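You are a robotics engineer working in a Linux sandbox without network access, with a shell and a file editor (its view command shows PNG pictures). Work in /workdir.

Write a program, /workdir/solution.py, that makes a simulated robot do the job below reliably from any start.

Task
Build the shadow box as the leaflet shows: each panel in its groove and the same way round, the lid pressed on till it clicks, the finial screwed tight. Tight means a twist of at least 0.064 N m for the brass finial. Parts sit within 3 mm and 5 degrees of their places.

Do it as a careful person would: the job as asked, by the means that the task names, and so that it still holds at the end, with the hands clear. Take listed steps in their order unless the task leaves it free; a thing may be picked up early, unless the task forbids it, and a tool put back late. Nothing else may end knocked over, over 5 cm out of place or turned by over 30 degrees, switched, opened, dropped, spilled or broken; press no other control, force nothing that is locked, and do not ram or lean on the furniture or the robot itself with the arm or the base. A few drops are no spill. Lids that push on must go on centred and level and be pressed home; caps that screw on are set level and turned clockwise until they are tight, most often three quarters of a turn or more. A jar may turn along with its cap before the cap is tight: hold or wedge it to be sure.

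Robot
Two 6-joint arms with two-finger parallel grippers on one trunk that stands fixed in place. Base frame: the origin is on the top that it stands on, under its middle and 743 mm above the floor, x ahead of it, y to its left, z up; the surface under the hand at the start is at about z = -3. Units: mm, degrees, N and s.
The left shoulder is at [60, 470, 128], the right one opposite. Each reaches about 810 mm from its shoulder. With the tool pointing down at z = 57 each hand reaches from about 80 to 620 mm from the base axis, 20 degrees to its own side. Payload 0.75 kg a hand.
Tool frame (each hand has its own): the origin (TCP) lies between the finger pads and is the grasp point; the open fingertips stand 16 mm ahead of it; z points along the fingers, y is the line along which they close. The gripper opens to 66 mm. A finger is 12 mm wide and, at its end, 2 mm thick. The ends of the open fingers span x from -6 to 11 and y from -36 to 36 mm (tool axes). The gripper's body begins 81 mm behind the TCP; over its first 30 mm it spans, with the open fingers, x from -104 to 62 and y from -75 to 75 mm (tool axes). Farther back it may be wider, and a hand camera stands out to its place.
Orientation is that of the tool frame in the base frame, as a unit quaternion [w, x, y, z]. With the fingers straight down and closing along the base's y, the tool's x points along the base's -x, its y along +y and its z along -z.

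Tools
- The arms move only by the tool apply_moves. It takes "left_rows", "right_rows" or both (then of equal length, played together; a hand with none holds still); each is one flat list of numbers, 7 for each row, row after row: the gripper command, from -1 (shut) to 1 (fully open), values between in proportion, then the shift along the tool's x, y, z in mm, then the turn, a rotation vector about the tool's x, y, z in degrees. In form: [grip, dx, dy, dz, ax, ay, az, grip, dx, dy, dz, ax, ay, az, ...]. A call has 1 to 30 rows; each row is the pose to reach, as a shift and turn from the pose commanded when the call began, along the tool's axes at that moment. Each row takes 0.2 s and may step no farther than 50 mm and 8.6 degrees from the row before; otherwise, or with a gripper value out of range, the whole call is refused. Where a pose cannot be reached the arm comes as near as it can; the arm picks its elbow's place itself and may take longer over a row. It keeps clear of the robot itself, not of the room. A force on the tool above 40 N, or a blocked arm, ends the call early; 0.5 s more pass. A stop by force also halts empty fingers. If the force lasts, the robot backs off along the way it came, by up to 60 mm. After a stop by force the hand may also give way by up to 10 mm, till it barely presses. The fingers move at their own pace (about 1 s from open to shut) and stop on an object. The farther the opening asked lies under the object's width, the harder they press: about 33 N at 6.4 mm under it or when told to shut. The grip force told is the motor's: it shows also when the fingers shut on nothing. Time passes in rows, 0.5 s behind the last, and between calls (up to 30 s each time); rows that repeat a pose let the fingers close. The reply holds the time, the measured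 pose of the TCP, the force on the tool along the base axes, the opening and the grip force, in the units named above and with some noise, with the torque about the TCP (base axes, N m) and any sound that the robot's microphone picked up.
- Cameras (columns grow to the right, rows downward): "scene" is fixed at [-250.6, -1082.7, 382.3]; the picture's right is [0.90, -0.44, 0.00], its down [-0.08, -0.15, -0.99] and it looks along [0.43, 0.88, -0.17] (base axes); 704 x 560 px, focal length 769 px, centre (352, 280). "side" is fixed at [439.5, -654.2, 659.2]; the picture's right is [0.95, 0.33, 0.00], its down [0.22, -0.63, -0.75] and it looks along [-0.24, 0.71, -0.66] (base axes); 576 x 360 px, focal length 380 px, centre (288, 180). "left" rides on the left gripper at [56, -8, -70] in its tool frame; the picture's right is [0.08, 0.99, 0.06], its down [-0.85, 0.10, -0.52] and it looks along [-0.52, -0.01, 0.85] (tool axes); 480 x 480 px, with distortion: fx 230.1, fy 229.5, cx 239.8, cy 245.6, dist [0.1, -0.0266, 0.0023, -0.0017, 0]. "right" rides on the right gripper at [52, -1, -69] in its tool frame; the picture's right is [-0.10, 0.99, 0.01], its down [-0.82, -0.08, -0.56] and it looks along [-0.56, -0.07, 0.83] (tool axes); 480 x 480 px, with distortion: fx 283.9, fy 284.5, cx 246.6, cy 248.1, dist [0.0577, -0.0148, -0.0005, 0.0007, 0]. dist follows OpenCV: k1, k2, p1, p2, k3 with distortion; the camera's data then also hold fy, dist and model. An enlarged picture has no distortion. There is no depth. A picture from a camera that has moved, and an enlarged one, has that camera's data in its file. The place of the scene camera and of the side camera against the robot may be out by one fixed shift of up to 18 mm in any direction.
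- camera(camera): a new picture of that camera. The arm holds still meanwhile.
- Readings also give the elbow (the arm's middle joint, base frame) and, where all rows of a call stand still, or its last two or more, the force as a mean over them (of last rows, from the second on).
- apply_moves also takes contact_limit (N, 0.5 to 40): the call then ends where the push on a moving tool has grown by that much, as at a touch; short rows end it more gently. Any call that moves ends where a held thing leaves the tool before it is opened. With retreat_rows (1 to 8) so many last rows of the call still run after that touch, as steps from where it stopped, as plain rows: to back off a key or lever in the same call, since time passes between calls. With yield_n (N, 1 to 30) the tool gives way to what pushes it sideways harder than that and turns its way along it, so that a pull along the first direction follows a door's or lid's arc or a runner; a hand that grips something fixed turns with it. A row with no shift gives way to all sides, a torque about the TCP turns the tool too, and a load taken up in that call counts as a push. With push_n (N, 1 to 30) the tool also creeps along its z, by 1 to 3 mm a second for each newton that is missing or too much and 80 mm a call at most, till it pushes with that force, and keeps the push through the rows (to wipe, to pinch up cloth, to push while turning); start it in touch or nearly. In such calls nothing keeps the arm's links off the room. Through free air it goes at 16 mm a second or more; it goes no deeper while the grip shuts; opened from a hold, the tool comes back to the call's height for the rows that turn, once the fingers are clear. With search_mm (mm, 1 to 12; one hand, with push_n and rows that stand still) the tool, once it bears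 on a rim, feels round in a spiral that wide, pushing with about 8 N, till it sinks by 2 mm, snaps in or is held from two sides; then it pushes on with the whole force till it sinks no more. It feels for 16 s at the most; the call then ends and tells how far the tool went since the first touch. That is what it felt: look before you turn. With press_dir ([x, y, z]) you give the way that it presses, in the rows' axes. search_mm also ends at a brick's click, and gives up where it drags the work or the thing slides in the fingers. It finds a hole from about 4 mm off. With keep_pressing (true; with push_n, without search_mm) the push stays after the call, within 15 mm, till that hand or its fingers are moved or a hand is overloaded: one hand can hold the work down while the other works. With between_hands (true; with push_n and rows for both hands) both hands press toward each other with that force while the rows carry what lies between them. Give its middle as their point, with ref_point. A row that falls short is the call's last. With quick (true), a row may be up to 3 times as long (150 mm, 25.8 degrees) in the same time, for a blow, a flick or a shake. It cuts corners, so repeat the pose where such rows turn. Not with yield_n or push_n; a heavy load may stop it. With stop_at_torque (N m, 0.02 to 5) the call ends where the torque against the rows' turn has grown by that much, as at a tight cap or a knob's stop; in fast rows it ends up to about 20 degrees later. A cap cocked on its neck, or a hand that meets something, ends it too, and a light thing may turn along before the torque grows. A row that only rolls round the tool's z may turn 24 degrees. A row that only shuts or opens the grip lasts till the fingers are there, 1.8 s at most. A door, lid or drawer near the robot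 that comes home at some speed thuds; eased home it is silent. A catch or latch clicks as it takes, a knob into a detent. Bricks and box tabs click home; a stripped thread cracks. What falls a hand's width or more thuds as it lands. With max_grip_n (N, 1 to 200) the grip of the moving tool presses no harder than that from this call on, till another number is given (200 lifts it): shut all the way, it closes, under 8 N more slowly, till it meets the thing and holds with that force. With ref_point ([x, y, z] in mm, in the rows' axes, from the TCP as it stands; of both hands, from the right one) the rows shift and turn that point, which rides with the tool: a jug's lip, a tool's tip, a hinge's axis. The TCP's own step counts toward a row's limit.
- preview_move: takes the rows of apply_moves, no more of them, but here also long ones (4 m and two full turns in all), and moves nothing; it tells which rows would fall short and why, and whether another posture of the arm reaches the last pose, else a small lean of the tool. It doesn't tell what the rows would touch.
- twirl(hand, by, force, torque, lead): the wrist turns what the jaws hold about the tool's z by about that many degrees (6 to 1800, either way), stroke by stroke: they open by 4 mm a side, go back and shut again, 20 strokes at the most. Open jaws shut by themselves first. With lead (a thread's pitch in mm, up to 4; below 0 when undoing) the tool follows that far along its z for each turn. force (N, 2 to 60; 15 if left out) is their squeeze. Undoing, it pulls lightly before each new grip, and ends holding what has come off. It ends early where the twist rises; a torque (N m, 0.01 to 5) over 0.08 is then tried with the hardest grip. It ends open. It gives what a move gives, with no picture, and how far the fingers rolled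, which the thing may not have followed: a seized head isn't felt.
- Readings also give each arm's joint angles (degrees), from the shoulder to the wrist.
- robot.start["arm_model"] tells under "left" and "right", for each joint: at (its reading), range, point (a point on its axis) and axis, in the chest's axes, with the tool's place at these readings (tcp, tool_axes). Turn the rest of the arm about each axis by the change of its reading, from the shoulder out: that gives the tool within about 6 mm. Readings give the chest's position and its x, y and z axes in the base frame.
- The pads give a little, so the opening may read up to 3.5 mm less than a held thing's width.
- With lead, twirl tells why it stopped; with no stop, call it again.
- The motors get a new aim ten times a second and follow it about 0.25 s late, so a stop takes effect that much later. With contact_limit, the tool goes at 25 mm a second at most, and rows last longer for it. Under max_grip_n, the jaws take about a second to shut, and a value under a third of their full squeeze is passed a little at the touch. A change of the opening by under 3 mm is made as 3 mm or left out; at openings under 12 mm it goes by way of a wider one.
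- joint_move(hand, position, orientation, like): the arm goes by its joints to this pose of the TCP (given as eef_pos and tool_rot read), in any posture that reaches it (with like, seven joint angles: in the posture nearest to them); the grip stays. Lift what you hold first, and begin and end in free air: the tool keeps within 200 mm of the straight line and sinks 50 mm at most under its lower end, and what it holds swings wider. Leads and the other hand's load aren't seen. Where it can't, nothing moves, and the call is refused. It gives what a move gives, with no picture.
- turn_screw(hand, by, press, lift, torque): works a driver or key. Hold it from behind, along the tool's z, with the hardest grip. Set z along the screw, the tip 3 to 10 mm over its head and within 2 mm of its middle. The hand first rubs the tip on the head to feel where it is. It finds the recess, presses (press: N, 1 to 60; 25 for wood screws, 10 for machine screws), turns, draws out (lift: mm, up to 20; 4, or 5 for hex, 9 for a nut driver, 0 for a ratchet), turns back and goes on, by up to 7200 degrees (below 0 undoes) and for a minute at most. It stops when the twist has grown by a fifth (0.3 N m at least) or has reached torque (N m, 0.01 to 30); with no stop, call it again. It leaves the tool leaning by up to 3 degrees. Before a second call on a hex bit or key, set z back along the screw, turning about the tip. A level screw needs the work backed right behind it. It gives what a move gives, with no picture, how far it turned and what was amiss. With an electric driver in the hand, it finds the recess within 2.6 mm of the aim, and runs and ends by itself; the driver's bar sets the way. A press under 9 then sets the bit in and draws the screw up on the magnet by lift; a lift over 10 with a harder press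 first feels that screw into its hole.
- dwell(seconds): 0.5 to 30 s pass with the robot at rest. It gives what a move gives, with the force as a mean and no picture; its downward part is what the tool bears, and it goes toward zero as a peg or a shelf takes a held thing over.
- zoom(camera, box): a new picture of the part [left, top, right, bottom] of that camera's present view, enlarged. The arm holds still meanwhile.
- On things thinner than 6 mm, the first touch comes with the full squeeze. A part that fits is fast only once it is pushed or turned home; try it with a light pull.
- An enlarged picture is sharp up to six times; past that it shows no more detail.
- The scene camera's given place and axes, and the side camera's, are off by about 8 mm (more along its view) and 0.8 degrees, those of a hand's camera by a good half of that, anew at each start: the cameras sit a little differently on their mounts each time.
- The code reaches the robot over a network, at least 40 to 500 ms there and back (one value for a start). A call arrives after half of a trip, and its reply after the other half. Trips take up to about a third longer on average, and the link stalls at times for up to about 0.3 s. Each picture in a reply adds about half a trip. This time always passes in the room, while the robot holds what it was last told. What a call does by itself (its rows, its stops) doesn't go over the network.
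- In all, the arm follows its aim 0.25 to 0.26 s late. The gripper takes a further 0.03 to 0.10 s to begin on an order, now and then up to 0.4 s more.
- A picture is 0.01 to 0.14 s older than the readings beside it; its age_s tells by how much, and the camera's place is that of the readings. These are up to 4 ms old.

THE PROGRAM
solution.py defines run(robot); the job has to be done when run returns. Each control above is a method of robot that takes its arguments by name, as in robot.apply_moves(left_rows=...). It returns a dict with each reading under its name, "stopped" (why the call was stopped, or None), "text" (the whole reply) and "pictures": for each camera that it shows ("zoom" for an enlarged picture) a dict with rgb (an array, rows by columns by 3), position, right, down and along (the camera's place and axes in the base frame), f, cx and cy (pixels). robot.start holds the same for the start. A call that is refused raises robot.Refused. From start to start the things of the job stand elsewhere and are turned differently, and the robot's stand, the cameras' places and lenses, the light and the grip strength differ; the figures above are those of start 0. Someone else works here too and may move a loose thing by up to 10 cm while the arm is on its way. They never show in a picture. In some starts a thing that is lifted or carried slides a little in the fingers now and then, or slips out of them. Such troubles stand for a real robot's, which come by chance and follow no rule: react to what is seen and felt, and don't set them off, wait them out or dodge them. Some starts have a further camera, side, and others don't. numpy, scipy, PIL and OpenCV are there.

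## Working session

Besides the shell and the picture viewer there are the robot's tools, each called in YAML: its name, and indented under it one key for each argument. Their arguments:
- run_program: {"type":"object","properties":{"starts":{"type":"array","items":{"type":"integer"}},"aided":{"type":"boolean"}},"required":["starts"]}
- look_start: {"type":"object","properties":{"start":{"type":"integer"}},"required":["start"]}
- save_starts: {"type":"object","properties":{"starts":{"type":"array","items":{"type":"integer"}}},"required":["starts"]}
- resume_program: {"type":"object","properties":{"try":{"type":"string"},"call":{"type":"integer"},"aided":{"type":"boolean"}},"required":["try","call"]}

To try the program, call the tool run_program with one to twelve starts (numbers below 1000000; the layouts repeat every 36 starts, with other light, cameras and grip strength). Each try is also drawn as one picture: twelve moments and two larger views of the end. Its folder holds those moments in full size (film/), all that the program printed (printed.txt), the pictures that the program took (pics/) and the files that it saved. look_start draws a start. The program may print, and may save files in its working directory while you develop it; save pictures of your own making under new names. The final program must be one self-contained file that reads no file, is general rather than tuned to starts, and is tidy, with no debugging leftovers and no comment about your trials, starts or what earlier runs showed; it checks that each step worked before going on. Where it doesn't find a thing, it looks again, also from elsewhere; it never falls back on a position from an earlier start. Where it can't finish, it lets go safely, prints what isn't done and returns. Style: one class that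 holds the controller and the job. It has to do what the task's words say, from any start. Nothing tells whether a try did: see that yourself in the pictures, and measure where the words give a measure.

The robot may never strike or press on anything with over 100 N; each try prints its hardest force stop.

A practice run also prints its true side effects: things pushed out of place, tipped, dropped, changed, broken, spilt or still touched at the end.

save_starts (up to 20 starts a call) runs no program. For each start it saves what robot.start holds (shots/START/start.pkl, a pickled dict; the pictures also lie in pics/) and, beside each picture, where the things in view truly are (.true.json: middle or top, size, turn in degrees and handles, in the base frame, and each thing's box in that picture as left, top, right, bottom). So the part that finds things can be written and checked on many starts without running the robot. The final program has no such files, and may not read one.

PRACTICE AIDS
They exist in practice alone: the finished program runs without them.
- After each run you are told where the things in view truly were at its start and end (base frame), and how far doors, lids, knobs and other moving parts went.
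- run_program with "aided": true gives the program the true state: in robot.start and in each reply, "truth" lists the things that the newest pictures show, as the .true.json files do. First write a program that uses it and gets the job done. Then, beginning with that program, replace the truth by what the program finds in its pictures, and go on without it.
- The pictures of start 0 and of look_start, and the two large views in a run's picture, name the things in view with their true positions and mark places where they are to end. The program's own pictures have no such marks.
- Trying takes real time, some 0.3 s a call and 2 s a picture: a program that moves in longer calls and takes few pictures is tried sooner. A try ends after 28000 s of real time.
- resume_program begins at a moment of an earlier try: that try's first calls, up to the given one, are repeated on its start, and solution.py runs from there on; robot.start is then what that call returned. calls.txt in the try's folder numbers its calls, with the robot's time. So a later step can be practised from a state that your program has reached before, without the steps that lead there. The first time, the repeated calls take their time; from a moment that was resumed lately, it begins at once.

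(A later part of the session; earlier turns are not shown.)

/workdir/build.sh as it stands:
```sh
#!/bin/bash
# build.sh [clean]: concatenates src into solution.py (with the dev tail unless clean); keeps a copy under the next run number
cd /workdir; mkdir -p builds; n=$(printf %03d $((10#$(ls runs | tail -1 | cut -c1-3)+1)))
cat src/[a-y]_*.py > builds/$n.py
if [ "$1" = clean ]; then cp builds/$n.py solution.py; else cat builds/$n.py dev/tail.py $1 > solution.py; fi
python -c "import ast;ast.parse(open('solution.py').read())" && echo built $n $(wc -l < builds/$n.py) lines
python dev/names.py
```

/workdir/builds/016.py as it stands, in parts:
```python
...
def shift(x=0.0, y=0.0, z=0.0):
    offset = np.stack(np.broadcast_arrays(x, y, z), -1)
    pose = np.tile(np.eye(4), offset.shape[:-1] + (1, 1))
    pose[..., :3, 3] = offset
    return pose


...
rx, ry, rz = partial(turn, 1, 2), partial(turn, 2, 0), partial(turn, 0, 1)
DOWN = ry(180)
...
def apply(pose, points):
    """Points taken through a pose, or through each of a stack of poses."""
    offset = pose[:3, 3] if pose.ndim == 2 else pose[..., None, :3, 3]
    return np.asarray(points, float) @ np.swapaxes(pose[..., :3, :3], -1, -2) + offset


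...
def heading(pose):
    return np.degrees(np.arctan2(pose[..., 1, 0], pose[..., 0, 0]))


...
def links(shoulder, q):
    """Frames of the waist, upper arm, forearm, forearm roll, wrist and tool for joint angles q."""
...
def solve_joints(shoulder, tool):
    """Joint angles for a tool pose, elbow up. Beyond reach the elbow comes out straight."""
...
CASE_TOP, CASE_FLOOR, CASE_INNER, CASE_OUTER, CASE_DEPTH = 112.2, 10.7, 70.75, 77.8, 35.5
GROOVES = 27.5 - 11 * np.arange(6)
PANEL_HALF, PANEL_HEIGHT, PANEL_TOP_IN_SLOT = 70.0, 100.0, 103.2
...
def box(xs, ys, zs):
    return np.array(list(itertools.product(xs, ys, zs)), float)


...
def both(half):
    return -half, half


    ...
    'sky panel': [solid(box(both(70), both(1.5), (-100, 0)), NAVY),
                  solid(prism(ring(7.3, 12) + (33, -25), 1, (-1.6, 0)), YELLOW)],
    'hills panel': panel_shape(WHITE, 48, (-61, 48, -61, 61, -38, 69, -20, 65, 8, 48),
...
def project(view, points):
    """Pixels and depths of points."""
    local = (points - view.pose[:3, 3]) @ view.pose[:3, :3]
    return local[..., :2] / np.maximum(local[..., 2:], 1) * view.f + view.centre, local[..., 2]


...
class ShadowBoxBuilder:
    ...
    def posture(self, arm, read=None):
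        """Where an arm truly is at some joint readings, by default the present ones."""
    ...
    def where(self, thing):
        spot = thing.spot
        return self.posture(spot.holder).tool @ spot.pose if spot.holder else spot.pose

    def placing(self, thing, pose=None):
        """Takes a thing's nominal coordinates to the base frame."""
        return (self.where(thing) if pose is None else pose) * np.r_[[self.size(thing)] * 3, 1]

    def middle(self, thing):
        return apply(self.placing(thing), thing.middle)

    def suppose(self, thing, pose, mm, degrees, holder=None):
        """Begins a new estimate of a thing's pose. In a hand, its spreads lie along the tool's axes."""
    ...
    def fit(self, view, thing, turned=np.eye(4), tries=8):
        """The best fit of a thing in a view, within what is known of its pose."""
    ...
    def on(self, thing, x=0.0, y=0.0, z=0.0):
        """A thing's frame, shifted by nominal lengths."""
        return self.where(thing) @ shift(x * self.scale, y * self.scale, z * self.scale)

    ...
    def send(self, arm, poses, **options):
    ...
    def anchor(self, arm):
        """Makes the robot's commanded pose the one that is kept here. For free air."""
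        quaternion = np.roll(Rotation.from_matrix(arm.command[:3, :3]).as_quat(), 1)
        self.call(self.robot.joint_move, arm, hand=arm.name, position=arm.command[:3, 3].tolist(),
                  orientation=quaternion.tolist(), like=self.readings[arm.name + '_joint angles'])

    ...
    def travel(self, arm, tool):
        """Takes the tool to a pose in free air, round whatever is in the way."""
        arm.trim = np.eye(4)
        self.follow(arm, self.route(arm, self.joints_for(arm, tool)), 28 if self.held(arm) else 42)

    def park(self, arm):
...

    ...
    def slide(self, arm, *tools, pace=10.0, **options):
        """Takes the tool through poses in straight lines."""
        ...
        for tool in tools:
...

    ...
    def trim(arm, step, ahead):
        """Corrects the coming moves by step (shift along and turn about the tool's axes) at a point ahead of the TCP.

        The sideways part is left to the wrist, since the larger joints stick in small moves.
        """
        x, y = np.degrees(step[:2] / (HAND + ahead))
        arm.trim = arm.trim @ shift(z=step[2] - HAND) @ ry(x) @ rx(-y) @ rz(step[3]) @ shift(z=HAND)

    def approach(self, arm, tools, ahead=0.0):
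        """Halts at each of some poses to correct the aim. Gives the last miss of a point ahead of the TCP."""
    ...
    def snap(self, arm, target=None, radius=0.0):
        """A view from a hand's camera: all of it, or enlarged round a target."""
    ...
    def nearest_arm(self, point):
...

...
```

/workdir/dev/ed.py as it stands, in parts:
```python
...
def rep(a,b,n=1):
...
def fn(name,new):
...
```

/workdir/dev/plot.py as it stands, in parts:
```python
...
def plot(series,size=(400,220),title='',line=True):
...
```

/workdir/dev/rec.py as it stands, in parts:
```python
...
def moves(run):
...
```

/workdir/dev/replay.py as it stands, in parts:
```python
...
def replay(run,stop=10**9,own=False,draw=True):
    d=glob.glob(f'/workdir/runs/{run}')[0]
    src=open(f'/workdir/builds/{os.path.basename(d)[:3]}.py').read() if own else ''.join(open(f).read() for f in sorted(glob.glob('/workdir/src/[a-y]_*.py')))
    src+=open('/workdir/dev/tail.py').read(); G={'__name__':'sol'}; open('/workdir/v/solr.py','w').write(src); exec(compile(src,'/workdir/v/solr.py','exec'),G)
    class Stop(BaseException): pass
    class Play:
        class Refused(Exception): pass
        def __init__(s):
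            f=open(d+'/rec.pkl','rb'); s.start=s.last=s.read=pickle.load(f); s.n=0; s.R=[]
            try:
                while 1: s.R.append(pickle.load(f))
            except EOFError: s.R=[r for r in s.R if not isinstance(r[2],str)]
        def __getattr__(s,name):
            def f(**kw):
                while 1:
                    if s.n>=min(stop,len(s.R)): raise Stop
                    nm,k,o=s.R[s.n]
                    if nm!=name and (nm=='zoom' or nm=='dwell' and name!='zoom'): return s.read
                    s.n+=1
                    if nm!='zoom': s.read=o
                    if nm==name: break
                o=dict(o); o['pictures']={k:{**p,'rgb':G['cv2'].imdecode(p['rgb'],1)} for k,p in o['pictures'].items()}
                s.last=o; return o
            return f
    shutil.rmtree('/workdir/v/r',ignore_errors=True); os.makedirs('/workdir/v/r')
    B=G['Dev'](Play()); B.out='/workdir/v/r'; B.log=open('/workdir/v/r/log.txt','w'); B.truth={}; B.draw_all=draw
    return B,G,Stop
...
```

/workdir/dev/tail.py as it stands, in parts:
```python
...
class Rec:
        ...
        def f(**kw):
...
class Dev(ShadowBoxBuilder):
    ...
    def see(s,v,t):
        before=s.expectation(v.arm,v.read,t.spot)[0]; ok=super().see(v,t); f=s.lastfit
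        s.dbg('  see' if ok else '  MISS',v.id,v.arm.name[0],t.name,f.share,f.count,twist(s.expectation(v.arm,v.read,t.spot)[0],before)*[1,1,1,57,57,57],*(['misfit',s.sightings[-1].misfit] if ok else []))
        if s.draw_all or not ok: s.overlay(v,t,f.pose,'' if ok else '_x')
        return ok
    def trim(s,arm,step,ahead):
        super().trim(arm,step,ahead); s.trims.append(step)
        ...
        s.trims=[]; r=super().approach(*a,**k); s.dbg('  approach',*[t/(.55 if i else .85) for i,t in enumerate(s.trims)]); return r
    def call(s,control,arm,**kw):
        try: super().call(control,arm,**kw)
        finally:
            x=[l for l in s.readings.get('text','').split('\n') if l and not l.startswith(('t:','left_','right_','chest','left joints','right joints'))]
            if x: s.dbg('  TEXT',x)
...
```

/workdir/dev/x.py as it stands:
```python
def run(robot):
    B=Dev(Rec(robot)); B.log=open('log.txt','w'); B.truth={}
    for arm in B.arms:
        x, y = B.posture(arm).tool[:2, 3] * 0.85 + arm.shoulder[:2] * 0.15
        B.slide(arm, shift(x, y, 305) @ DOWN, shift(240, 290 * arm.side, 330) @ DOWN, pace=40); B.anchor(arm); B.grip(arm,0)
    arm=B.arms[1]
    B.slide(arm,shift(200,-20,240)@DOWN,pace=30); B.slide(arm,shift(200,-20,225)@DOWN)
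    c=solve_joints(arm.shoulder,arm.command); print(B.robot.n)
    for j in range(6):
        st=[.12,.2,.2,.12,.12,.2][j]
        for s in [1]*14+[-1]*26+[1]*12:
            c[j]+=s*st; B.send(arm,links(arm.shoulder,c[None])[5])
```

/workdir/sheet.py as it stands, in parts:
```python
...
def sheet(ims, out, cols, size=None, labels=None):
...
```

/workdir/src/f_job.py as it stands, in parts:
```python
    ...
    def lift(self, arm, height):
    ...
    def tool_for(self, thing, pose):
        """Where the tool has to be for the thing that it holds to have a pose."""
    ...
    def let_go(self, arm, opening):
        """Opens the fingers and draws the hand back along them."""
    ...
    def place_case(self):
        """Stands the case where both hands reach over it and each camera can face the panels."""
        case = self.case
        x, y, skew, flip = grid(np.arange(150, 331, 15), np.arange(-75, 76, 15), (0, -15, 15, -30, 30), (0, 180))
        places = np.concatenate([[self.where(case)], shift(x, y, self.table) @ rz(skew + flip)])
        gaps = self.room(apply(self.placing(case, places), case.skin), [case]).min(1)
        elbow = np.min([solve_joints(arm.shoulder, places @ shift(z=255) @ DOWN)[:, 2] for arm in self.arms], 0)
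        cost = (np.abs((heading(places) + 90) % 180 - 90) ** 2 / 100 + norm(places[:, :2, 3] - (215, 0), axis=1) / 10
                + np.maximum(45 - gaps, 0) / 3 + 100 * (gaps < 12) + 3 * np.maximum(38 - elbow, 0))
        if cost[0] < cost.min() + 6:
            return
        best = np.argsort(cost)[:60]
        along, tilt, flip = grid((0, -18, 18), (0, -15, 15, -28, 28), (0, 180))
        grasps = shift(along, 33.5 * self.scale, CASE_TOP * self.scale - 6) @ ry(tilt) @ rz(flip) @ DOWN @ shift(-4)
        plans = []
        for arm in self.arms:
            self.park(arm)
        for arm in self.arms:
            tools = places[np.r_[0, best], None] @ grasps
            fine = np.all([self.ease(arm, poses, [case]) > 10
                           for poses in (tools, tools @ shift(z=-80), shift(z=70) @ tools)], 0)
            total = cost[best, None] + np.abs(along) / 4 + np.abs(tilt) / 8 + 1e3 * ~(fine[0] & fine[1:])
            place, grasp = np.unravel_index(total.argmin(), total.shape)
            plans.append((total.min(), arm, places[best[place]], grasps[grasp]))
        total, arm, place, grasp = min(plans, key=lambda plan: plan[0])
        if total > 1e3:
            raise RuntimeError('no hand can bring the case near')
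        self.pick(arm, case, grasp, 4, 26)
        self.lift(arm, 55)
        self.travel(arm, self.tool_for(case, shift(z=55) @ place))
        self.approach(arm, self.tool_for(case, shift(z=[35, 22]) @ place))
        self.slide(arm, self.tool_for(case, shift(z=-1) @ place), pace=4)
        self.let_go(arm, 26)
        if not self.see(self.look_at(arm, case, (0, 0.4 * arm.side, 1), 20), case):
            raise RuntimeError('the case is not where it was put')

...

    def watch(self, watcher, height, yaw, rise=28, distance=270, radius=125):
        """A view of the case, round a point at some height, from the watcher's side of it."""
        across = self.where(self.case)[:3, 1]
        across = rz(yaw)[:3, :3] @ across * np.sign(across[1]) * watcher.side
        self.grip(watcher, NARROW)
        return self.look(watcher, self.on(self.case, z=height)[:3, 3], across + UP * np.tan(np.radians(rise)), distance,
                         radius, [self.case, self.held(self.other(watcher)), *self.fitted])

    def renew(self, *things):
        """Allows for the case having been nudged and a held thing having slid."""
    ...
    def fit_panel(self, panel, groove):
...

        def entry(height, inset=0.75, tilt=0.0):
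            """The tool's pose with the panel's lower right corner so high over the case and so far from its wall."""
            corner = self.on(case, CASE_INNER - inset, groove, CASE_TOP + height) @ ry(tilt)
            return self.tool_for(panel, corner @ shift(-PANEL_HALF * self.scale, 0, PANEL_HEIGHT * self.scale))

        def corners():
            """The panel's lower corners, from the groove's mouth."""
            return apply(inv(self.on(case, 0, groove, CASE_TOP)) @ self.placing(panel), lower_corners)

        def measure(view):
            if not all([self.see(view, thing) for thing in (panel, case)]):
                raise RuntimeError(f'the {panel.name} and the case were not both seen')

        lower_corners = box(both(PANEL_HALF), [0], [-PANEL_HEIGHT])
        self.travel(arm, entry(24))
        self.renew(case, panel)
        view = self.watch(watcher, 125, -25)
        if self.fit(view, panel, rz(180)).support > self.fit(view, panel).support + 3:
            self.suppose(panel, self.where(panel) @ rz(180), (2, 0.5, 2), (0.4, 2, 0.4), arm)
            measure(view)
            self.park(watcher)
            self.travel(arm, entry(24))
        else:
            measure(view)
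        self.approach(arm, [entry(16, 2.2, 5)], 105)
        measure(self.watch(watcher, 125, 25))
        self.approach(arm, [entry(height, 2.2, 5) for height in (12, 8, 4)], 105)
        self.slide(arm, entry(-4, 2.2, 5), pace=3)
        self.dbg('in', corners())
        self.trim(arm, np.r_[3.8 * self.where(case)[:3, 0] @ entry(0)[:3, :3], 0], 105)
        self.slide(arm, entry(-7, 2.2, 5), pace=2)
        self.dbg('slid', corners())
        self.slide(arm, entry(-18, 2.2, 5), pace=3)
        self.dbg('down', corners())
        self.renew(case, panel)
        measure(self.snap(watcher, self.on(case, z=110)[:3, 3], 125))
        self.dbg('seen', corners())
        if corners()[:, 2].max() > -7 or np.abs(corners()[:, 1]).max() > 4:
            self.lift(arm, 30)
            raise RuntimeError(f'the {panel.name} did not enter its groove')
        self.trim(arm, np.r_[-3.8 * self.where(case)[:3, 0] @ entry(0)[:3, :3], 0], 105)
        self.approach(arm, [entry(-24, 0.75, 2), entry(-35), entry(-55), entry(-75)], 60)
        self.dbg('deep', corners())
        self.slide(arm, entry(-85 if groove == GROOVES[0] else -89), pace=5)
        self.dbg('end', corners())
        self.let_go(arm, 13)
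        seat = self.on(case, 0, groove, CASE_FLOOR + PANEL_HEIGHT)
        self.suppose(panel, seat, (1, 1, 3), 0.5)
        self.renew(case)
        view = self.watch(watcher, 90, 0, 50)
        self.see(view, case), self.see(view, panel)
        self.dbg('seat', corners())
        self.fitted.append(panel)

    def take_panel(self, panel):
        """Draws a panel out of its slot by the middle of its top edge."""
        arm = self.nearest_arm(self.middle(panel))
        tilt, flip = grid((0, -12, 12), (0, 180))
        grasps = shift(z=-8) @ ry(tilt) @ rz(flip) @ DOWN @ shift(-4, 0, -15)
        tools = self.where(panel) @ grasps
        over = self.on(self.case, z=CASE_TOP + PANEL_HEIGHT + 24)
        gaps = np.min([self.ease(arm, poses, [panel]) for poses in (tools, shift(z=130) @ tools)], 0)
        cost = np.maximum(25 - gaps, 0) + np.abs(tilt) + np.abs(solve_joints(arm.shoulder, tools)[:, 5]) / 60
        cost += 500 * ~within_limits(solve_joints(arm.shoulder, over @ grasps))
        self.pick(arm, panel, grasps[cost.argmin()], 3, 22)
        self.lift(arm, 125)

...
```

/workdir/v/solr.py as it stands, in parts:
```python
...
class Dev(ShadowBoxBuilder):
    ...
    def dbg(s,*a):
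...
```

```bash
cd /workdir && for r in runs/016_*; do echo == $r; sed -n '/place_case/,$p' $r/log.txt | tr -s ' ' | sed 's/ cpu.*//' | cut -c1-150 | head -60; done
```

```text
== runs/016_start111
[118 t258] > place_case
[120 t271] > pick left case
[124 t276] see 124 l case 0.96 469 [-0. 0. 0. 0. -0. 0.] misfit 0.46
[129 t284] approach [ 0.7 0.5 3.7 -0.1] [-0.7 0.1 0.5 -0.2] [-0.4 -0.4 -0.4 0. ] [ 0.2 -0.1 -0.4 0.1]
[130 t286] grip 3.70
[134 t294] approach [-2.8 -0.6 -1.1 -0.2] [-1.6 -0. -0.9 -0. ]
[135 t296] > let_go left
[140 t303] see 140 l case 0.91 654 [-0.2 0.3 -0. -0. -0. -0.4] misfit 1.72
[140 t303] > fit_panel sky panel
[140 t303] > pick right sky panel
[145 t311] see 145 r sky panel 0.87 211 [-0.6 0.7 0.2 0. -0.3 -0.1] misfit 0.44
[150 t319] approach [-0.9 2. 3.2 -0.4] [-1.4 -0.5 -1.2 -0. ] [-0.2 0.1 -0.5 0. ] [ 1. -0.7 0.7 -0. ]
[151 t320] grip 2.00
[153 t326] FAIL fit_panel out of reach for the right arm
[153 t326] END
== runs/016_start24
[103 t253] > place_case
[105 t265] > pick left case
[109 t273] see 109 l case 0.82 387 [ 0.1 0. 0. 0. -0. -0. ] misfit 1.55
[114 t282] approach [ 0.1 0.6 -2.8 0. ] [ 0.9 0.2 -0.8 0. ] [0.6 0.3 2.5 0.2] [-0.6 -1.3 1.3 0.1]
[115 t284] grip 3.30
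[119 t294] approach [-0.6 -0.2 -5.6 -0. ] [ 0.5 -0.4 -0.3 -0. ]
[120 t296] > let_go left
[125 t304] see 125 l case 0.87 525 [ 0. -0.8 0. 0. -0. -0.4] misfit 0.20
[125 t304] > fit_panel sky panel
[125 t304] > pick right sky panel
[130 t314] see 130 r sky panel 0.98 158 [-0.2 0.3 0.1 -0. -0. 0.1] misfit 0.65
[135 t322] approach [-0.1 0.3 1.1 -0.2] [-0.8 0.3 0.1 0.2] [-0.2 0.4 -0.3 0.2] [ 0.1 -1.2 0.4 -0.1]
[136 t324] grip 1.60
[144 t344] see 144 l sky panel 0.97 149 [ 1. 0. 0.5 0.1 0.3 -0.2] misfit 0.10
[144 t344] see 144 l case 0.90 567 [ 0.6 0.1 0. 0. -0. 0.2] misfit 0.40
[149 t359] approach [ 0.6 -0. -1.2 0.1]
[153 t369] see 153 l sky panel 0.88 172 [ 0.7 -0.1 0.4 -0.1 0.3 -0.1] misfit 4.01
[153 t369] see 153 l case 0.96 447 [-0.8 -0.3 -0.1 0. -0. -0. ] misfit 1.82
[156 t373] approach [-0.5 -0.4 -0.3 0.2] [-0.6 0.1 0. 0.2] [ 1.2 0.6 -0.6 -0.3]
[157 t375] in [-66.9 0.1 8.4 65.4 -0.5 -2.9]
[158 t377] slid [-65.4 0.4 5.9 66.9 -0.2 -4.9]
[159 t379] down [-65.5 -0.1 -3.9 66.8 -0.7 -14.7]
[161 t380] see 161 l sky panel 0.74 244 [ 0.5 -0.1 0.2 0. -0. -0.3] misfit 0.66
[161 t380] see 161 l case 0.94 361 [-0.2 -0.6 0.1 0. -0. -0.5] misfit 2.34
[161 t380] seen [-66.4 -0.9 -4. 65.9 -0.9 -14.7]
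[162 t383] FAIL fit_panel the sky panel did not enter its groove
[162 t383] END
```

```bash
cd /workdir && export OMP_NUM_THREADS=1 && OWN=1 python dev/replay.py 016_start24; python sheet.py v/a.jpg 3 420 v/r/o144_sky.jpg v/r/o153_sky.jpg v/r/o161_sky.jpg
```

```text
(no output)
```

View /workdir/v/a.jpg

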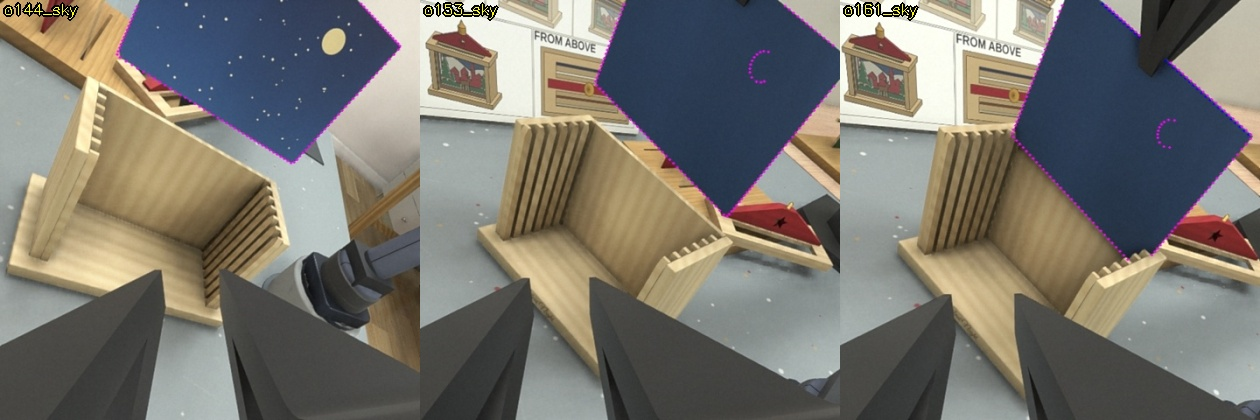

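```bash
cd /workdir && export OMP_NUM_THREADS=1 && python - <<'E'
s=open('dev/tail.py').read()
s=s.replace("""        return ok
    def trim""","""        if t.spot.holder and 'pane' in t.name:
            X,Z=np.meshgrid(np.arange(-75,75,.25),np.arange(5,-105,-.25)); u=project(v,apply(s.placing(t,f.pose),np.stack([X,0*X,Z],-1)))[0]
            cv2.imwrite(f'{s.out}/r{v.id:03d}_{t.name.split()[0]}.jpg',cv2.remap(v.rgb[:,:,::-1],u.astype(np.float32),None,cv2.INTER_CUBIC))
        return ok
    def trim""")
open('dev/tail.py','w').write(s)
E
OWN=1 python dev/replay.py 016_start24; python - <<'E'
import cv2,numpy as np
im=cv2.imread('/workdir/v/r/r144_sky.jpg').astype(int); m=(im[...,2]-im[...,0]>10).astype(np.uint8); n,l,st,c=cv2.connectedComponentsWithStats(m[30:-30,30:-30])
for s,x in zip(st,c):
    if s[4]>100: print((x+30)/4-[75,5],s[2:4]/4)
E
```

```text
[ 0.31381854 50.24470607] [135.  95.]
[-32.98705621  22.18860947] [14.75 14.75]
```

```bash
cd /workdir && export OMP_NUM_THREADS=1 && python - <<'E'
import sys; sys.path.insert(0,'dev')
from ed import *
rep("(33, -25), 1, (-1.6, 0))","(33, -22.2), 1, (-1.51, -1.5))")
rep("""        elbow = np.min([solve_joints(arm.shoulder, places @ shift(z=255) @ DOWN)[:, 2] for arm in self.arms], 0)
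""","""        elbow = np.min([solve_joints(self.nearest_arm(self.middle(panel)).shoulder,
                                     places @ shift(0, groove * self.scale, 242 * self.scale) @ DOWN)[:, 2]
                        for panel, groove in zip(self.panels, GROOVES)], 0)
""")
rep("3 * np.maximum(38 - elbow, 0))","np.maximum(45 - elbow, 0) ** 2 / 15)")
rep("np.arange(150, 331, 15), np.arange(-75, 76, 15)","np.arange(150, 301, 10), np.arange(-60, 61, 10)")
rep("(215, 0), axis=1)","(205, 0), axis=1)")
rep("shift(z=-8) @ ry(tilt)","shift(z=-10) @ ry(tilt)")
rep("CASE_TOP + PANEL_HEIGHT + 24","CASE_TOP + PANEL_HEIGHT + 20")
s=open('src/f_job.py').read()
a=s.index("        lower_corners = box"); b=s.index("        self.let_go(arm, 13)")
s=s[:a]+'''        lower_corners = box(both(PANEL_HALF), [0], [-PANEL_HEIGHT])
        self.travel(arm, entry(17))
        self.renew(case, panel)
        view = self.watch(watcher, 135, -25)
        self.dbg('facing', self.fit(view, panel, rz(180)).support, self.fit(view, panel).support)
        if self.fit(view, panel, rz(180)).support > self.fit(view, panel).support:
            self.suppose(panel, self.where(panel) @ rz(180), (2, 0.5, 2), (0.4, 2, 0.4), arm)
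            measure(view)
            self.park(watcher)
            self.travel(arm, entry(17))
        else:
            measure(view)
        self.approach(arm, [entry(14)], 105)
        measure(self.watch(watcher, 135, 25))

        # The low corner goes in first and is led against the wall, which leaves all the play to the other one.
        self.approach(arm, [entry(10), entry(7), entry(4)], 105)
        self.slide(arm, entry(-4), pace=3)
        self.dbg('in', corners())
        trim = arm.trim
        for depth in 5.5, 7, 8.5:
            short = CASE_INNER * self.scale + 1.8 - corners()[1, 0]
            if short > 1:
                self.trim(arm, np.r_[short * self.where(case)[:3, 0] @ entry(0)[:3, :3], 0], 105)
                self.slide(arm, entry(-depth), pace=2)
                self.dbg('slid', corners())
        self.slide(arm, entry(-19), pace=3)
        self.dbg('down', corners())
        self.renew(case, panel)
        measure(self.snap(watcher, self.on(case, z=120)[:3, 3], 135))
        self.dbg('seen', corners())
        if corners()[:, 2].max() > -2 or np.abs(corners()[:, 1]).max() > 4:
            self.lift(arm, 36)
            raise RuntimeError(f'the {panel.name} did not enter its groove')
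        arm.trim = trim
        self.approach(arm, [entry(-22, 1, 2.5)] + [entry(-depth, 0.75, 0) for depth in (30, 50, 70)], 60)
        self.dbg('deep', corners())
        self.slide(arm, entry(-82 if groove == GROOVES[0] else -87, 0.75, 0), pace=5)
        self.dbg('end', corners())
'''+s[b:]
s=s.replace("def entry(height, inset=0.75, tilt=0.0)","def entry(height, inset=2.0, tilt=5.0)").replace("distance=270, radius=125","distance=290, radius=140")
open('src/f_job.py','w').write(s)
E
./build.sh; cat > lg <<'E'
#!/bin/bash
# lg RUN FROMPATTERN [lines]
for r in /workdir/runs/$1*; do echo == $(basename $r); sed -n "/$2/,\$p" $r/log.txt | tr -s ' ' | sed 's/ cpu.*//; s/ t[0-9]*\]/]/; s/\[ /[/g; s/ \]/]/g; s/-0\. /0 /g; s/\. / /g; s/misfit/m/' | grep -Ev "${4:-^$}" | cut -c1-170 | head -${3:-60}; done
E
chmod +x lg
```

```text
built 017 1250 lines
```

run_program:
  starts: [24,111]
  aided: true

```text
start 24: the program ran to its end; ended at 293 s after 115 calls; force stops 0; side effects: none; picture: runs/017_start24/film.png
truly, at the start (base frame, mm): grooved case middle [276.0, -17.0, 52.0], turned -87.0 degrees; sky panel middle [326.0, -300.0, 49.0], turned 80.0 degrees; hills panel middle [399.0, 212.0, 49.0], turned -102.0 degrees; village panel middle [289.0, -294.0, 49.0], turned 81.0 degrees; forest panel middle [445.0, 203.0, 49.0], turned 78.0 degrees; stag panel middle [352.0, 222.0, 49.0], turned -102.0 degrees; clear pane middle [251.0, -287.0, 49.0], turned -100.0 degrees; gabled lid middle [152.0, -272.0, 38.0], turned -131.0 degrees; brass finial middle [242.0, 340.0, 7.0], turned -10.0 degrees; slotted board middle [375.0, 217.0, 5.0], turned -102.0 degrees; shadow box leaflet middle [525.0, -96.0, 130.0], turned -104.0 degrees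; panel board middle [246.0, -287.0, 5.0], turned -100.0 degrees
truly, at the end (base frame, mm): grooved case middle [236.0, 10.0, 52.0], turned 93.0 degrees; sky panel middle [326.0, -300.0, 49.0], turned 80.0 degrees; hills panel middle [399.0, 212.0, 49.0], turned -102.0 degrees; village panel middle [289.0, -294.0, 49.0], turned 81.0 degrees; forest panel middle [445.0, 203.0, 49.0], turned 78.0 degrees; stag panel middle [352.0, 222.0, 49.0], turned -102.0 degrees; clear pane middle [251.0, -287.0, 49.0], turned -100.0 degrees; gabled lid middle [152.0, -272.0, 38.0], turned -131.0 degrees; brass finial middle [242.0, 340.0, 7.0], turned -10.0 degrees; slotted board middle [375.0, 217.0, 5.0], turned -102.0 degrees; panel board middle [246.0, -287.0, 5.0], turned -100.0 degrees; shadow box leaflet middle [525.0, -96.0, 130.0], turned -104.0 degrees
ERR stopped: stopped in row 6 (left hand): the held thing left the tool; the commanded pose is now the measured one

start 111: the program ran to its end; ended at 388 s after 187 calls; force stops 0; side effects: shadow sky is still touched; picture: runs/017_start111/film.png
truly, at the start (base frame, mm): grooved case middle [299.0, 51.0, 57.0], turned -28.0 degrees; sky panel middle [393.0, -177.0, 53.0], turned 97.0 degrees; hills panel middle [309.0, -188.0, 53.0], turned 97.0 degrees; village panel middle [332.0, 306.0, 53.0], turned 98.0 degrees; forest panel middle [351.0, -182.0, 53.0], turned 97.0 degrees; stag panel middle [227.0, 291.0, 53.0], turned 98.0 degrees; clear pane middle [279.0, 298.0, 53.0], turned 98.0 degrees; gabled lid middle [239.0, -291.0, 37.0], turned -58.0 degrees; brass finial middle [93.0, 286.0, 7.0], turned -171.0 degrees; shadow box leaflet middle [521.0, 50.0, 129.0],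 turned -86.0 degrees; panel board middle [304.0, -188.0, 5.0], turned -83.0 degrees; slotted board middle [253.0, 294.0, 5.0], turned -82.0 degrees
truly, at the end (base frame, mm): grooved case middle [185.0, -6.0, 57.0], turned 178.0 degrees; sky panel middle [179.0, -33.0, 193.0], turned -180.0 degrees; hills panel middle [309.0, -188.0, 53.0], turned 97.0 degrees; village panel middle [332.0, 306.0, 53.0], turned 98.0 degrees; forest panel middle [351.0, -182.0, 53.0], turned 97.0 degrees; stag panel middle [227.0, 291.0, 53.0], turned 98.0 degrees; clear pane middle [279.0, 298.0, 53.0], turned 98.0 degrees; gabled lid middle [239.0, -291.0, 37.0], turned -58.0 degrees; brass finial middle [93.0, 286.0, 7.0], turned -171.0 degrees; slotted board middle [253.0, 294.0, 5.0], turned -82.0 degrees; panel board middle [304.0, -188.0, 5.0], turned -83.0 degrees; shadow box leaflet middle [521.0, 50.0, 129.0], turned -86.0 degrees
ERR the sky panel did not enter its groove
```

```bash
cd /workdir && ./lg 017 fit_panel 75 'approach|> pick|let_go|see.* case'
```

```text
== 017_start111
[152] > fit_panel sky panel
[158] see 158 r sky panel 0.84 195 [-0.4 0.5 0.2 0 -0.2 -0.1] m 0.28
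[164] grip 2.00
[171] facing 107.76 131.10
[171] see 171 l sky panel 0.95 209 [1.5 -0.2 2.4 0.1 0.3 0.4] m 2.37
[176] see 176 l sky panel 0.95 247 [-0.1 0 -0.2 0 -0.2 0.] m 1.34
[180] in [-73.4 -1.8 7.9 74.2 -1.1 -4.]
[181] slid [-73.3 -0.8 5.1 74.3 0.1 -6.8]
[182] slid [-72.7 -1.1 4.4 74.9 -0.4 -7.2]
[183] slid [-70 -0.8 2.6 77.7 -0.4 -7.5]
[184] down [-66.4 -0.9 -3.3 81.3 -0.6 -12.6]
[186] see 186 l sky panel 0.95 233 [-0.4 0 0 0 -3.1 -0.1] m 0.14
[186] seen [-73.7 -5.6 1.1 73.2 -0.1 -16.2]
[187] FAIL fit_panel the sky panel did not enter its groove
[187] END
== 017_start24
```

```bash
cd /workdir && export OMP_NUM_THREADS=1; ./lg 017_start24 place_case; python dev/rec.py 017_start24 113 115; ./lg 017_start111 'find finial' 50 | grep -v "sky\|slid" | cut -c1-120; python dev/rec.py 017_start111 177 184;  OWN=1 python dev/replay.py 017_start111; python sheet.py v/a.jpg 3 420 v/r/o176_case.jpg v/r/o186_case.jpg v/r/o186_sky.jpg
```

```text
== 017_start24
[100] > place_case
[102] > pick left case
[106] see 106 l case 0.83 394 [-0.1 0 0 0 0 -0.1] m 0.50
[111] approach [-0.9 -1 -2.2 0.] [0.1 -1.1 -0.3 0.] [0.9 -0.7 0 -0.] [-0.1 -0.4 1.9 -0.]
[112] grip 3.30
[115] TEXT ['stopped in row 6 (left hand): the held thing left the tool; the commanded pose is now the measured one']
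[115] FAIL place_case stopped: stopped in row 6 (left hand): the held thing left the tool; the commanded pose is now the measured one
[115] END
113 l 9 dc [  0.     1.75 -13.1    0.01  11.48   0.2 ] c-q [-0.12 -0.88 -0.86  0.05 -0.08  0.09] F [-2.7  5.4 -3.4]
114 l 20 dc [ -7.22 -12.27  20.65  -0.55  -8.31 148.84] c-q [-0.32 -2.77  0.4   0.08 -0.53  0.48] F [ 2.5 -5.  -2. ]
115 l 16 dc [ -5.42  -9.2   15.49  -0.41  -6.23 111.63] c-q [-4.16 -8.38 10.64 -0.23 -4.45 74.98] F [-0.1  0.1  0.5]
== 017_start111
[123] > find finial
[129] see 126 l finial 0.85 132 [0 0.1 0 0.7 -0.1 0.4] m 0.14
[129] see 129 l finial 0.86 126 [-0.5 0.1 1 -0.4 0.4 -0.1] m 0.76
[129] > place_case
[131] > pick left case
[135] see 135 l case 0.95 448 [0.1 -0.1 0.1 0 0 -0.2] m 1.31
[140] approach [-1.5 0.3 1.7 -0.2] [-0.3 0.3 0.4 0.2] [0.9 1 1.7 0.2] [1.5 0.7 0.3 -0.1]
[141] grip 3.70
[146] approach [2.2 0.1 4.5 -0.2] [0.2 0 0.2 -0.1]
[147] > let_go left
[152] see 152 l case 0.94 577 [-1.2 1.1 0 0 0 0.1] m 1.29
[163] approach [-2.1 0.3 2 -0.2] [-0.6 0.1 -0.2 -0.1] [0 0.7 1.1 -0.1] [0 -0.7 0.4 0.1]
[164] grip 2.00
[171] facing 107.76 131.10
[171] see 171 l case 0.93 442 [-0.9 0.1 0.1 0 0 -0.1] m 1.62
[172] approach [-0.9 0.8 0.5 0.1]
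[176] see 176 l case 0.95 459 [0.6 0.6 0.2 0 0 0.] m 5.71
[179] approach [-0.6 -0.5 0.6 0.1] [-0.6 -0.6 2.1 -0.5] [0.9 -0.3 -3.8 -0.3]
[180] in [-73.4 -1.8 7.9 74.2 -1.1 -4.]
[184] down [-66.4 -0.9 -3.3 81.3 -0.6 -12.6]
[186] see 186 l case 0.97 365 [-1.4 -2.1 0 0 0 -2.] m 3.86
[186] seen [-73.7 -5.6 1.1 73.2 -0.1 -16.2]
[187] END
177 r 2 dc [-0.31  0.2   0.69  0.38 -0.55  0.08] c-q [ 0.13 -1.16 -0.11  0.25  0.01  0.45] F [1.6 1.7 1.5]
178 r 2 dc [-0.01 -0.48  0.93  0.17 -0.85  0.15] c-q [ 0.17 -1.77  0.7   0.32 -0.75  0.05] F [-0.3  2.1  1.1]
179 r 2 dc [-0.03 -0.15  1.06  0.09 -0.96 -0.4 ] c-q [ 0.1  -1.63 -0.43  0.25  0.17 -0.42] F [0.8 4.5 0.9]
180 r 4 dc [ 0.04 -0.2   1.54 -0.1  -1.38 -0.17] c-q [ 0.18 -1.75  0.06 -0.13 -0.02 -0.02] F [1.  4.6 1.4]
181 r 3 dc [ 0.   -0.04  0.33  0.48 -0.18  0.13] c-q [ 0.18 -1.59 -0.45  0.36  0.33  0.16] F [2.1 5.6 1.4]
182 r 3 dc [ 0.   -0.04  0.33  0.43 -0.19  0.12] c-q [ 0.19 -1.58 -0.28  0.65  0.33  0.14] F [3.  4.3 2.6]
183 r 2 dc [ 0.   -0.04  0.34  0.31 -0.23  0.09] c-q [ 0.25 -1.56 -0.18  0.4   0.18  0.1 ] F [2.4 3.2 1. ]
184 r 5 dc [-0.   -0.21  2.45  0.01 -2.24  0.22] c-q [ 0.11 -0.91 -0.06 -0.05 -0.11  0.09] F [-1.   1.5  3. ]
```

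View /workdir/v/a.jpg

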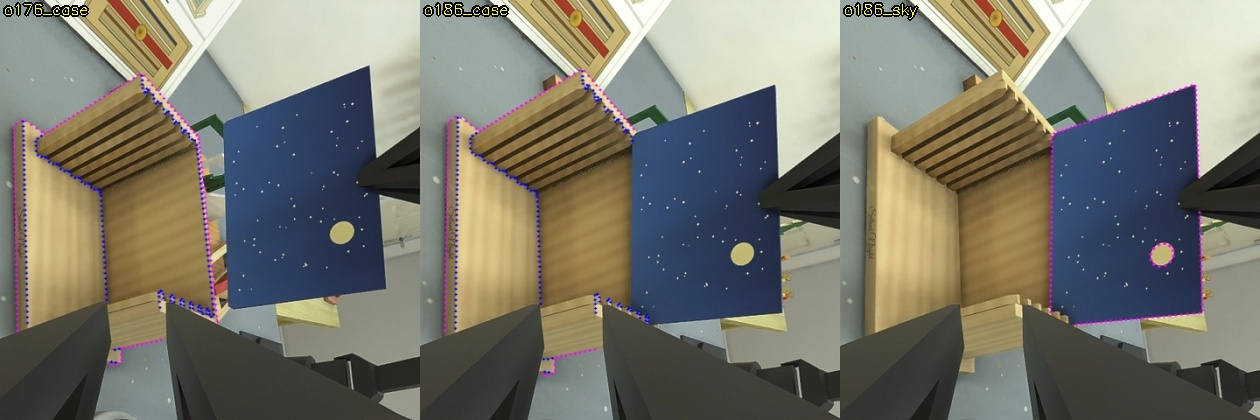

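```bash
cd /workdir && python - <<'E'
s=open('dev/x.py').read()
s=s[:s.index("    for j in range(6)")]+'''    for opt in dict(yield_n=30),dict(contact_limit=40),dict(quick=True),dict(stop_at_torque=5):
        for j in 0,3,4:
            for s in [1]*7+[-1]*12+[1]*5:
                c[j]+=s*.12
                try: B.send(arm,links(arm.shoulder,c[None])[5],**opt)
                except RuntimeError as e: print(e); return
        B.anchor(arm)
'''
open('dev/x.py','w').write(s)
E
./build.sh dev/x.py
```

```text
built 018 1250 lines
```

run_program:
  starts: [111]
  aided: true

```text
start 111: the program ran to its end; ended at 268 s after 302 calls; force stops 0; side effects: none; picture: runs/018_start111/film.png
truly, at the start (base frame, mm): grooved case middle [299.0, 51.0, 57.0], turned -28.0 degrees; sky panel middle [393.0, -177.0, 53.0], turned 97.0 degrees; hills panel middle [309.0, -188.0, 53.0], turned 97.0 degrees; village panel middle [332.0, 306.0, 53.0], turned 98.0 degrees; forest panel middle [351.0, -182.0, 53.0], turned 97.0 degrees; stag panel middle [227.0, 291.0, 53.0], turned 98.0 degrees; clear pane middle [279.0, 298.0, 53.0], turned 98.0 degrees; gabled lid middle [239.0, -291.0, 37.0], turned -58.0 degrees; brass finial middle [93.0, 286.0, 7.0], turned -171.0 degrees; shadow box leaflet middle [521.0, 50.0, 129.0], turned -86.0 degrees; panel board middle [304.0, -188.0, 5.0], turned -83.0 degrees; slotted board middle [253.0, 294.0, 5.0], turned -82.0 degrees
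truly, at the end (base frame, mm): grooved case middle [299.0, 51.0, 57.0], turned -28.0 degrees; sky panel middle [393.0, -177.0, 53.0], turned 97.0 degrees; hills panel middle [309.0, -188.0, 53.0], turned 97.0 degrees; village panel middle [332.0, 306.0, 53.0], turned 98.0 degrees; forest panel middle [351.0, -182.0, 53.0], turned 97.0 degrees; stag panel middle [227.0, 291.0, 53.0], turned 98.0 degrees; clear pane middle [279.0, 298.0, 53.0], turned 98.0 degrees; gabled lid middle [239.0, -291.0, 37.0], turned -58.0 degrees; brass finial middle [93.0, 286.0, 7.0], turned -171.0 degrees; panel board middle [304.0, -188.0, 5.0], turned -83.0 degrees; slotted board middle [253.0, 294.0, 5.0], turned -82.0 degrees; shadow box leaflet middle [521.0, 50.0, 129.0], turned -86.0 degrees
10
```

```bash
cd /workdir && head -5 runs/018*/log.txt | cut -c1-300; cat > dev/t6.py <<'E'
import sys; sys.path.insert(0,'/workdir/dev')
from rec import *
from plot import plot
from sheet import sheet
M=[m for m in moves(sys.argv[1]) if m.n>=8]
c,q=np.array([m.path[-1] for m in M]),np.array([np.delete(m.o['right_joint angles'],2) for m in M])
sheet([plot([c[:,j],q[:,j]],(1200,130),f'j{j}') for j in range(5)],'v/a.png',1)
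E
python dev/t6.py '018*'
```

```text
[3 t6]   grip 0.00
[7 t15]   grip 0.00
```

View /workdir/v/a.png

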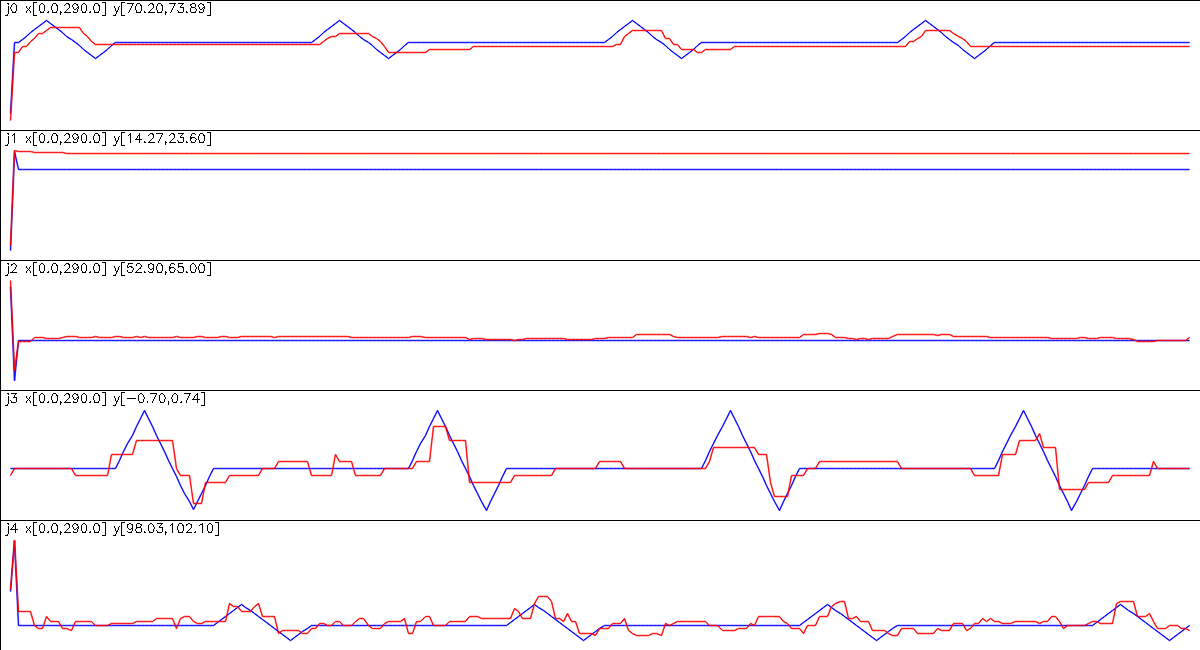

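```bash
cd /workdir && python - <<'E'
import sys; sys.path.insert(0,'/workdir/dev')
from rec import *
for r,a,b in ('017_start24',112,115),('016_start24',115,120),('017_start111',141,147):
  print([(m.n,m.o['t'],m.o['left_opening'],m.o['left_gripper_force']) for m in moves(r) if a<=m.n<=b])
E
ls runs/017_start24/film; sed -n 113,117p runs/017_start24/calls.txt | cut -c1-200
```

```text
[(112, 282.8, 3.3, 33.3), (113, 285.5, 3.3, 33.1), (114, 290.4, 3.3, 33.5), (115, 292.8, 0.0, 24.1)]
[(115, 284.3, 3.3, 33.2), (116, 287.0, 3.3, 32.8), (117, 290.5, 3.3, 32.9), (118, 292.4, 3.3, 33.0), (119, 293.7, 3.3, 32.5), (120, 296.4, 3.3, 33.0)]
[(141, 306.3, 3.7, 31.4), (142, 309.3, 3.7, 31.5), (143, 314.0, 3.7, 30.8), (144, 314.8, 3.7, 31.7), (145, 316.1, 3.7, 31.2), (146, 317.3, 3.7, 31.3), (147, 319.8, 3.7, 31.1)]
00_0s.png
01_21s.png
02_33s.png
03_53s.png
04_90s.png
05_104s.png
06_132s.png
07_153s.png
08_182s.png
09_223s.png
10_260s.png
11_293s.png
113 285.5 s apply_moves
114 290.4 s apply_moves
115 292.8 s apply_moves
```

```bash
cd /workdir && export OMP_NUM_THREADS=1
python - <<'E'
import sys; sys.path.insert(0,'dev')
from ed import *
fn('approach','''
    def miss(self, arm, tool, ahead):
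        """The shift along and the turn about the tool's axes that a point ahead of the TCP lacks."""
        error = shift(z=-ahead) @ inv(self.posture(arm).tool) @ tool @ shift(z=ahead)
        return np.r_[error[:3, 3], heading(error)]

    def approach(self, arm, tools, ahead=0.0):
        """Halts at each of some poses to correct the aim."""
        for count, tool in enumerate(tools):
            self.slide(arm, tool, pace=6)
            self.trim(arm, self.miss(arm, tool, ahead) * (0.4 if count else 0.8), ahead)

    def hover(self, arm, tool, ahead, within):
        """Comes down to a pose again and again, correcting the aim, till the miss is within some bounds."""
        for count in range(8):
            self.slide(arm, tool @ shift(z=-12), tool, pace=4)
            miss = self.miss(arm, tool, ahead)
            if (np.abs(miss) < np.multiply(within, 1 + count / 8)).all():
                break
            self.trim(arm, miss * (0.5 if count else 0.8), ahead)
''')
rep("        x, y = np.degrees(step[:2]","        step = np.clip(step, -6, 6)\n        x, y = np.degrees(step[:2]")
rep("        self.approach(arm, [entry(14)], 105)\n","")
rep("self.approach(arm, [entry(10), entry(7), entry(4)], 105)","self.hover(arm, entry(5), 105, (0.6, 1, 2, 0.3))")
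s=open('src/f_job.py').read()
a=s.index("        for depth in 5.5"); b=s.index("        self.dbg('down'")
s=s[:a]+'''        gap = CASE_INNER * self.scale - corners()[1, 0]
        self.trim(arm, np.r_[(0.9 + 0.6 * gap) * self.where(case)[:3, 0] @ entry(0)[:3, :3], 0], 105)
        self.slide(arm, entry(-5), entry(-19), pace=2)
'''+s[b:]
open('src/f_job.py','w').write(s)
rep("inset=2.0, tilt","inset=1.8, tilt")
rep("""        self.lift(arm, 55)
        self.travel(arm, self.tool_for(case, shift(z=55) @ place))
        self.approach(arm, self.tool_for(case, shift(z=[35, 22]) @ place))
""","""        self.lift(arm, 30)
        self.travel(arm, self.tool_for(case, shift(z=30) @ place))
        self.approach(arm, [self.tool_for(case, shift(z=18) @ place)])
""")
rep("""            total = cost[best, None] + np.abs(along) / 4 + np.abs(tilt) / 8 + 1e3 * ~(fine[0] & fine[1:])
""","""            roll = solve_joints(arm.shoulder, tools)[..., 5]
            total = (cost[best, None] + np.abs(along) / 4 + np.abs(tilt) / 8 + np.abs(roll[1:] - roll[0]) / 60
                     + 1e3 * ~(fine[0] & fine[1:]))
""")
s=open('dev/tail.py').read()
a=s.index("    def trim"); b=s.index("    def call")
s=s[:a]+"""    def miss(s,*a):
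        m=super().miss(*a); s.trims.append(m); return m
    trims=[]
    def approach(s,*a,**k):
        s.trims=[]; r=super().approach(*a,**k); s.dbg('  approach',*s.trims); return r
    def hover(s,*a,**k):
        s.trims=[]; r=super().hover(*a,**k); s.dbg('  hover',*s.trims); return r
"""+s[b:]
open('dev/tail.py','w').write(s)
E
./build.sh
```

```text
built 019 1259 lines
```

run_program:
  starts: [24,111]
  aided: true

```text
start 24: the program ran to its end; ended at 575 s after 248 calls; force stops 0; side effects: shadow forest is still touched; picture: runs/019_start24/film.png
truly, at the start (base frame, mm): grooved case middle [276.0, -17.0, 52.0], turned -87.0 degrees; sky panel middle [326.0, -300.0, 49.0], turned 80.0 degrees; hills panel middle [399.0, 212.0, 49.0], turned -102.0 degrees; village panel middle [289.0, -294.0, 49.0], turned 81.0 degrees; forest panel middle [445.0, 203.0, 49.0], turned 78.0 degrees; stag panel middle [352.0, 222.0, 49.0], turned -102.0 degrees; clear pane middle [251.0, -287.0, 49.0], turned -100.0 degrees; gabled lid middle [152.0, -272.0, 38.0], turned -131.0 degrees; brass finial middle [242.0, 340.0, 7.0], turned -10.0 degrees; slotted board middle [375.0, 217.0, 5.0], turned -102.0 degrees; shadow box leaflet middle [525.0, -96.0, 130.0], turned -104.0 degrees; panel board middle [246.0, -287.0, 5.0], turned -100.0 degrees
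truly, at the end (base frame, mm): grooved case middle [180.0, -9.0, 52.0], turned 0.0 degrees; sky panel middle [180.0, 17.0, 58.0], turned 0.0 degrees; hills panel middle [180.0, 6.0, 58.0], turned 0.0 degrees; village panel middle [179.0, -4.0, 58.0], turned 0.0 degrees; forest panel middle [180.0, -15.0, 178.0], turned 0.0 degrees; stag panel middle [351.0, 222.0, 49.0], turned -102.0 degrees; clear pane middle [249.0, -288.0, 49.0], turned -100.0 degrees; gabled lid middle [150.0, -272.0, 38.0], turned -132.0 degrees; brass finial middle [242.0, 340.0, 7.0], turned -10.0 degrees; panel board middle [244.0, -288.0, 5.0], turned -100.0 degrees; shadow box leaflet middle [525.0, -96.0, 130.0], turned -104.0 degrees; slotted board middle [374.0, 218.0, 5.0], turned -102.0 degrees
ERR the forest panel and the case were not both seen

start 111: the program ran to its end; ended at 574 s after 278 calls; force stops 0; side effects: shadow village is still touched; picture: runs/019_start111/film.png
truly, at the start (base frame, mm): grooved case middle [299.0, 51.0, 57.0], turned -28.0 degrees; sky panel middle [393.0, -177.0, 53.0], turned 97.0 degrees; hills panel middle [309.0, -188.0, 53.0], turned 97.0 degrees; village panel middle [332.0, 306.0, 53.0], turned 98.0 degrees; forest panel middle [351.0, -182.0, 53.0], turned 97.0 degrees; stag panel middle [227.0, 291.0, 53.0], turned 98.0 degrees; clear pane middle [279.0, 298.0, 53.0], turned 98.0 degrees; gabled lid middle [239.0, -291.0, 37.0], turned -58.0 degrees; brass finial middle [93.0, 286.0, 7.0], turned -171.0 degrees; shadow box leaflet middle [521.0, 50.0, 129.0], turned -86.0 degrees; panel board middle [304.0, -188.0, 5.0], turned -83.0 degrees; slotted board middle [253.0, 294.0, 5.0], turned -82.0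 degrees
truly, at the end (base frame, mm): grooved case middle [184.0, -4.0, 57.0], turned 180.0 degrees; sky panel middle [184.0, -33.0, 63.0], turned 180.0 degrees; hills panel middle [184.0, -22.0, 63.0], turned 180.0 degrees; village panel middle [178.0, -9.0, 198.0], turned 180.0 degrees; forest panel middle [350.0, -183.0, 53.0], turned 97.0 degrees; stag panel middle [227.0, 291.0, 53.0], turned 99.0 degrees; clear pane middle [279.0, 299.0, 53.0], turned 99.0 degrees; gabled lid middle [238.0, -292.0, 37.0], turned -58.0 degrees; brass finial middle [93.0, 286.0, 7.0], turned -171.0 degrees; panel board middle [302.0, -189.0, 5.0], turned -83.0 degrees; slotted board middle [253.0, 295.0, 5.0], turned -81.0 degrees; shadow box leaflet middle [568.0, 49.0, 129.0], turned -84.0 degrees
ERR the village panel and the case were not both seen
```

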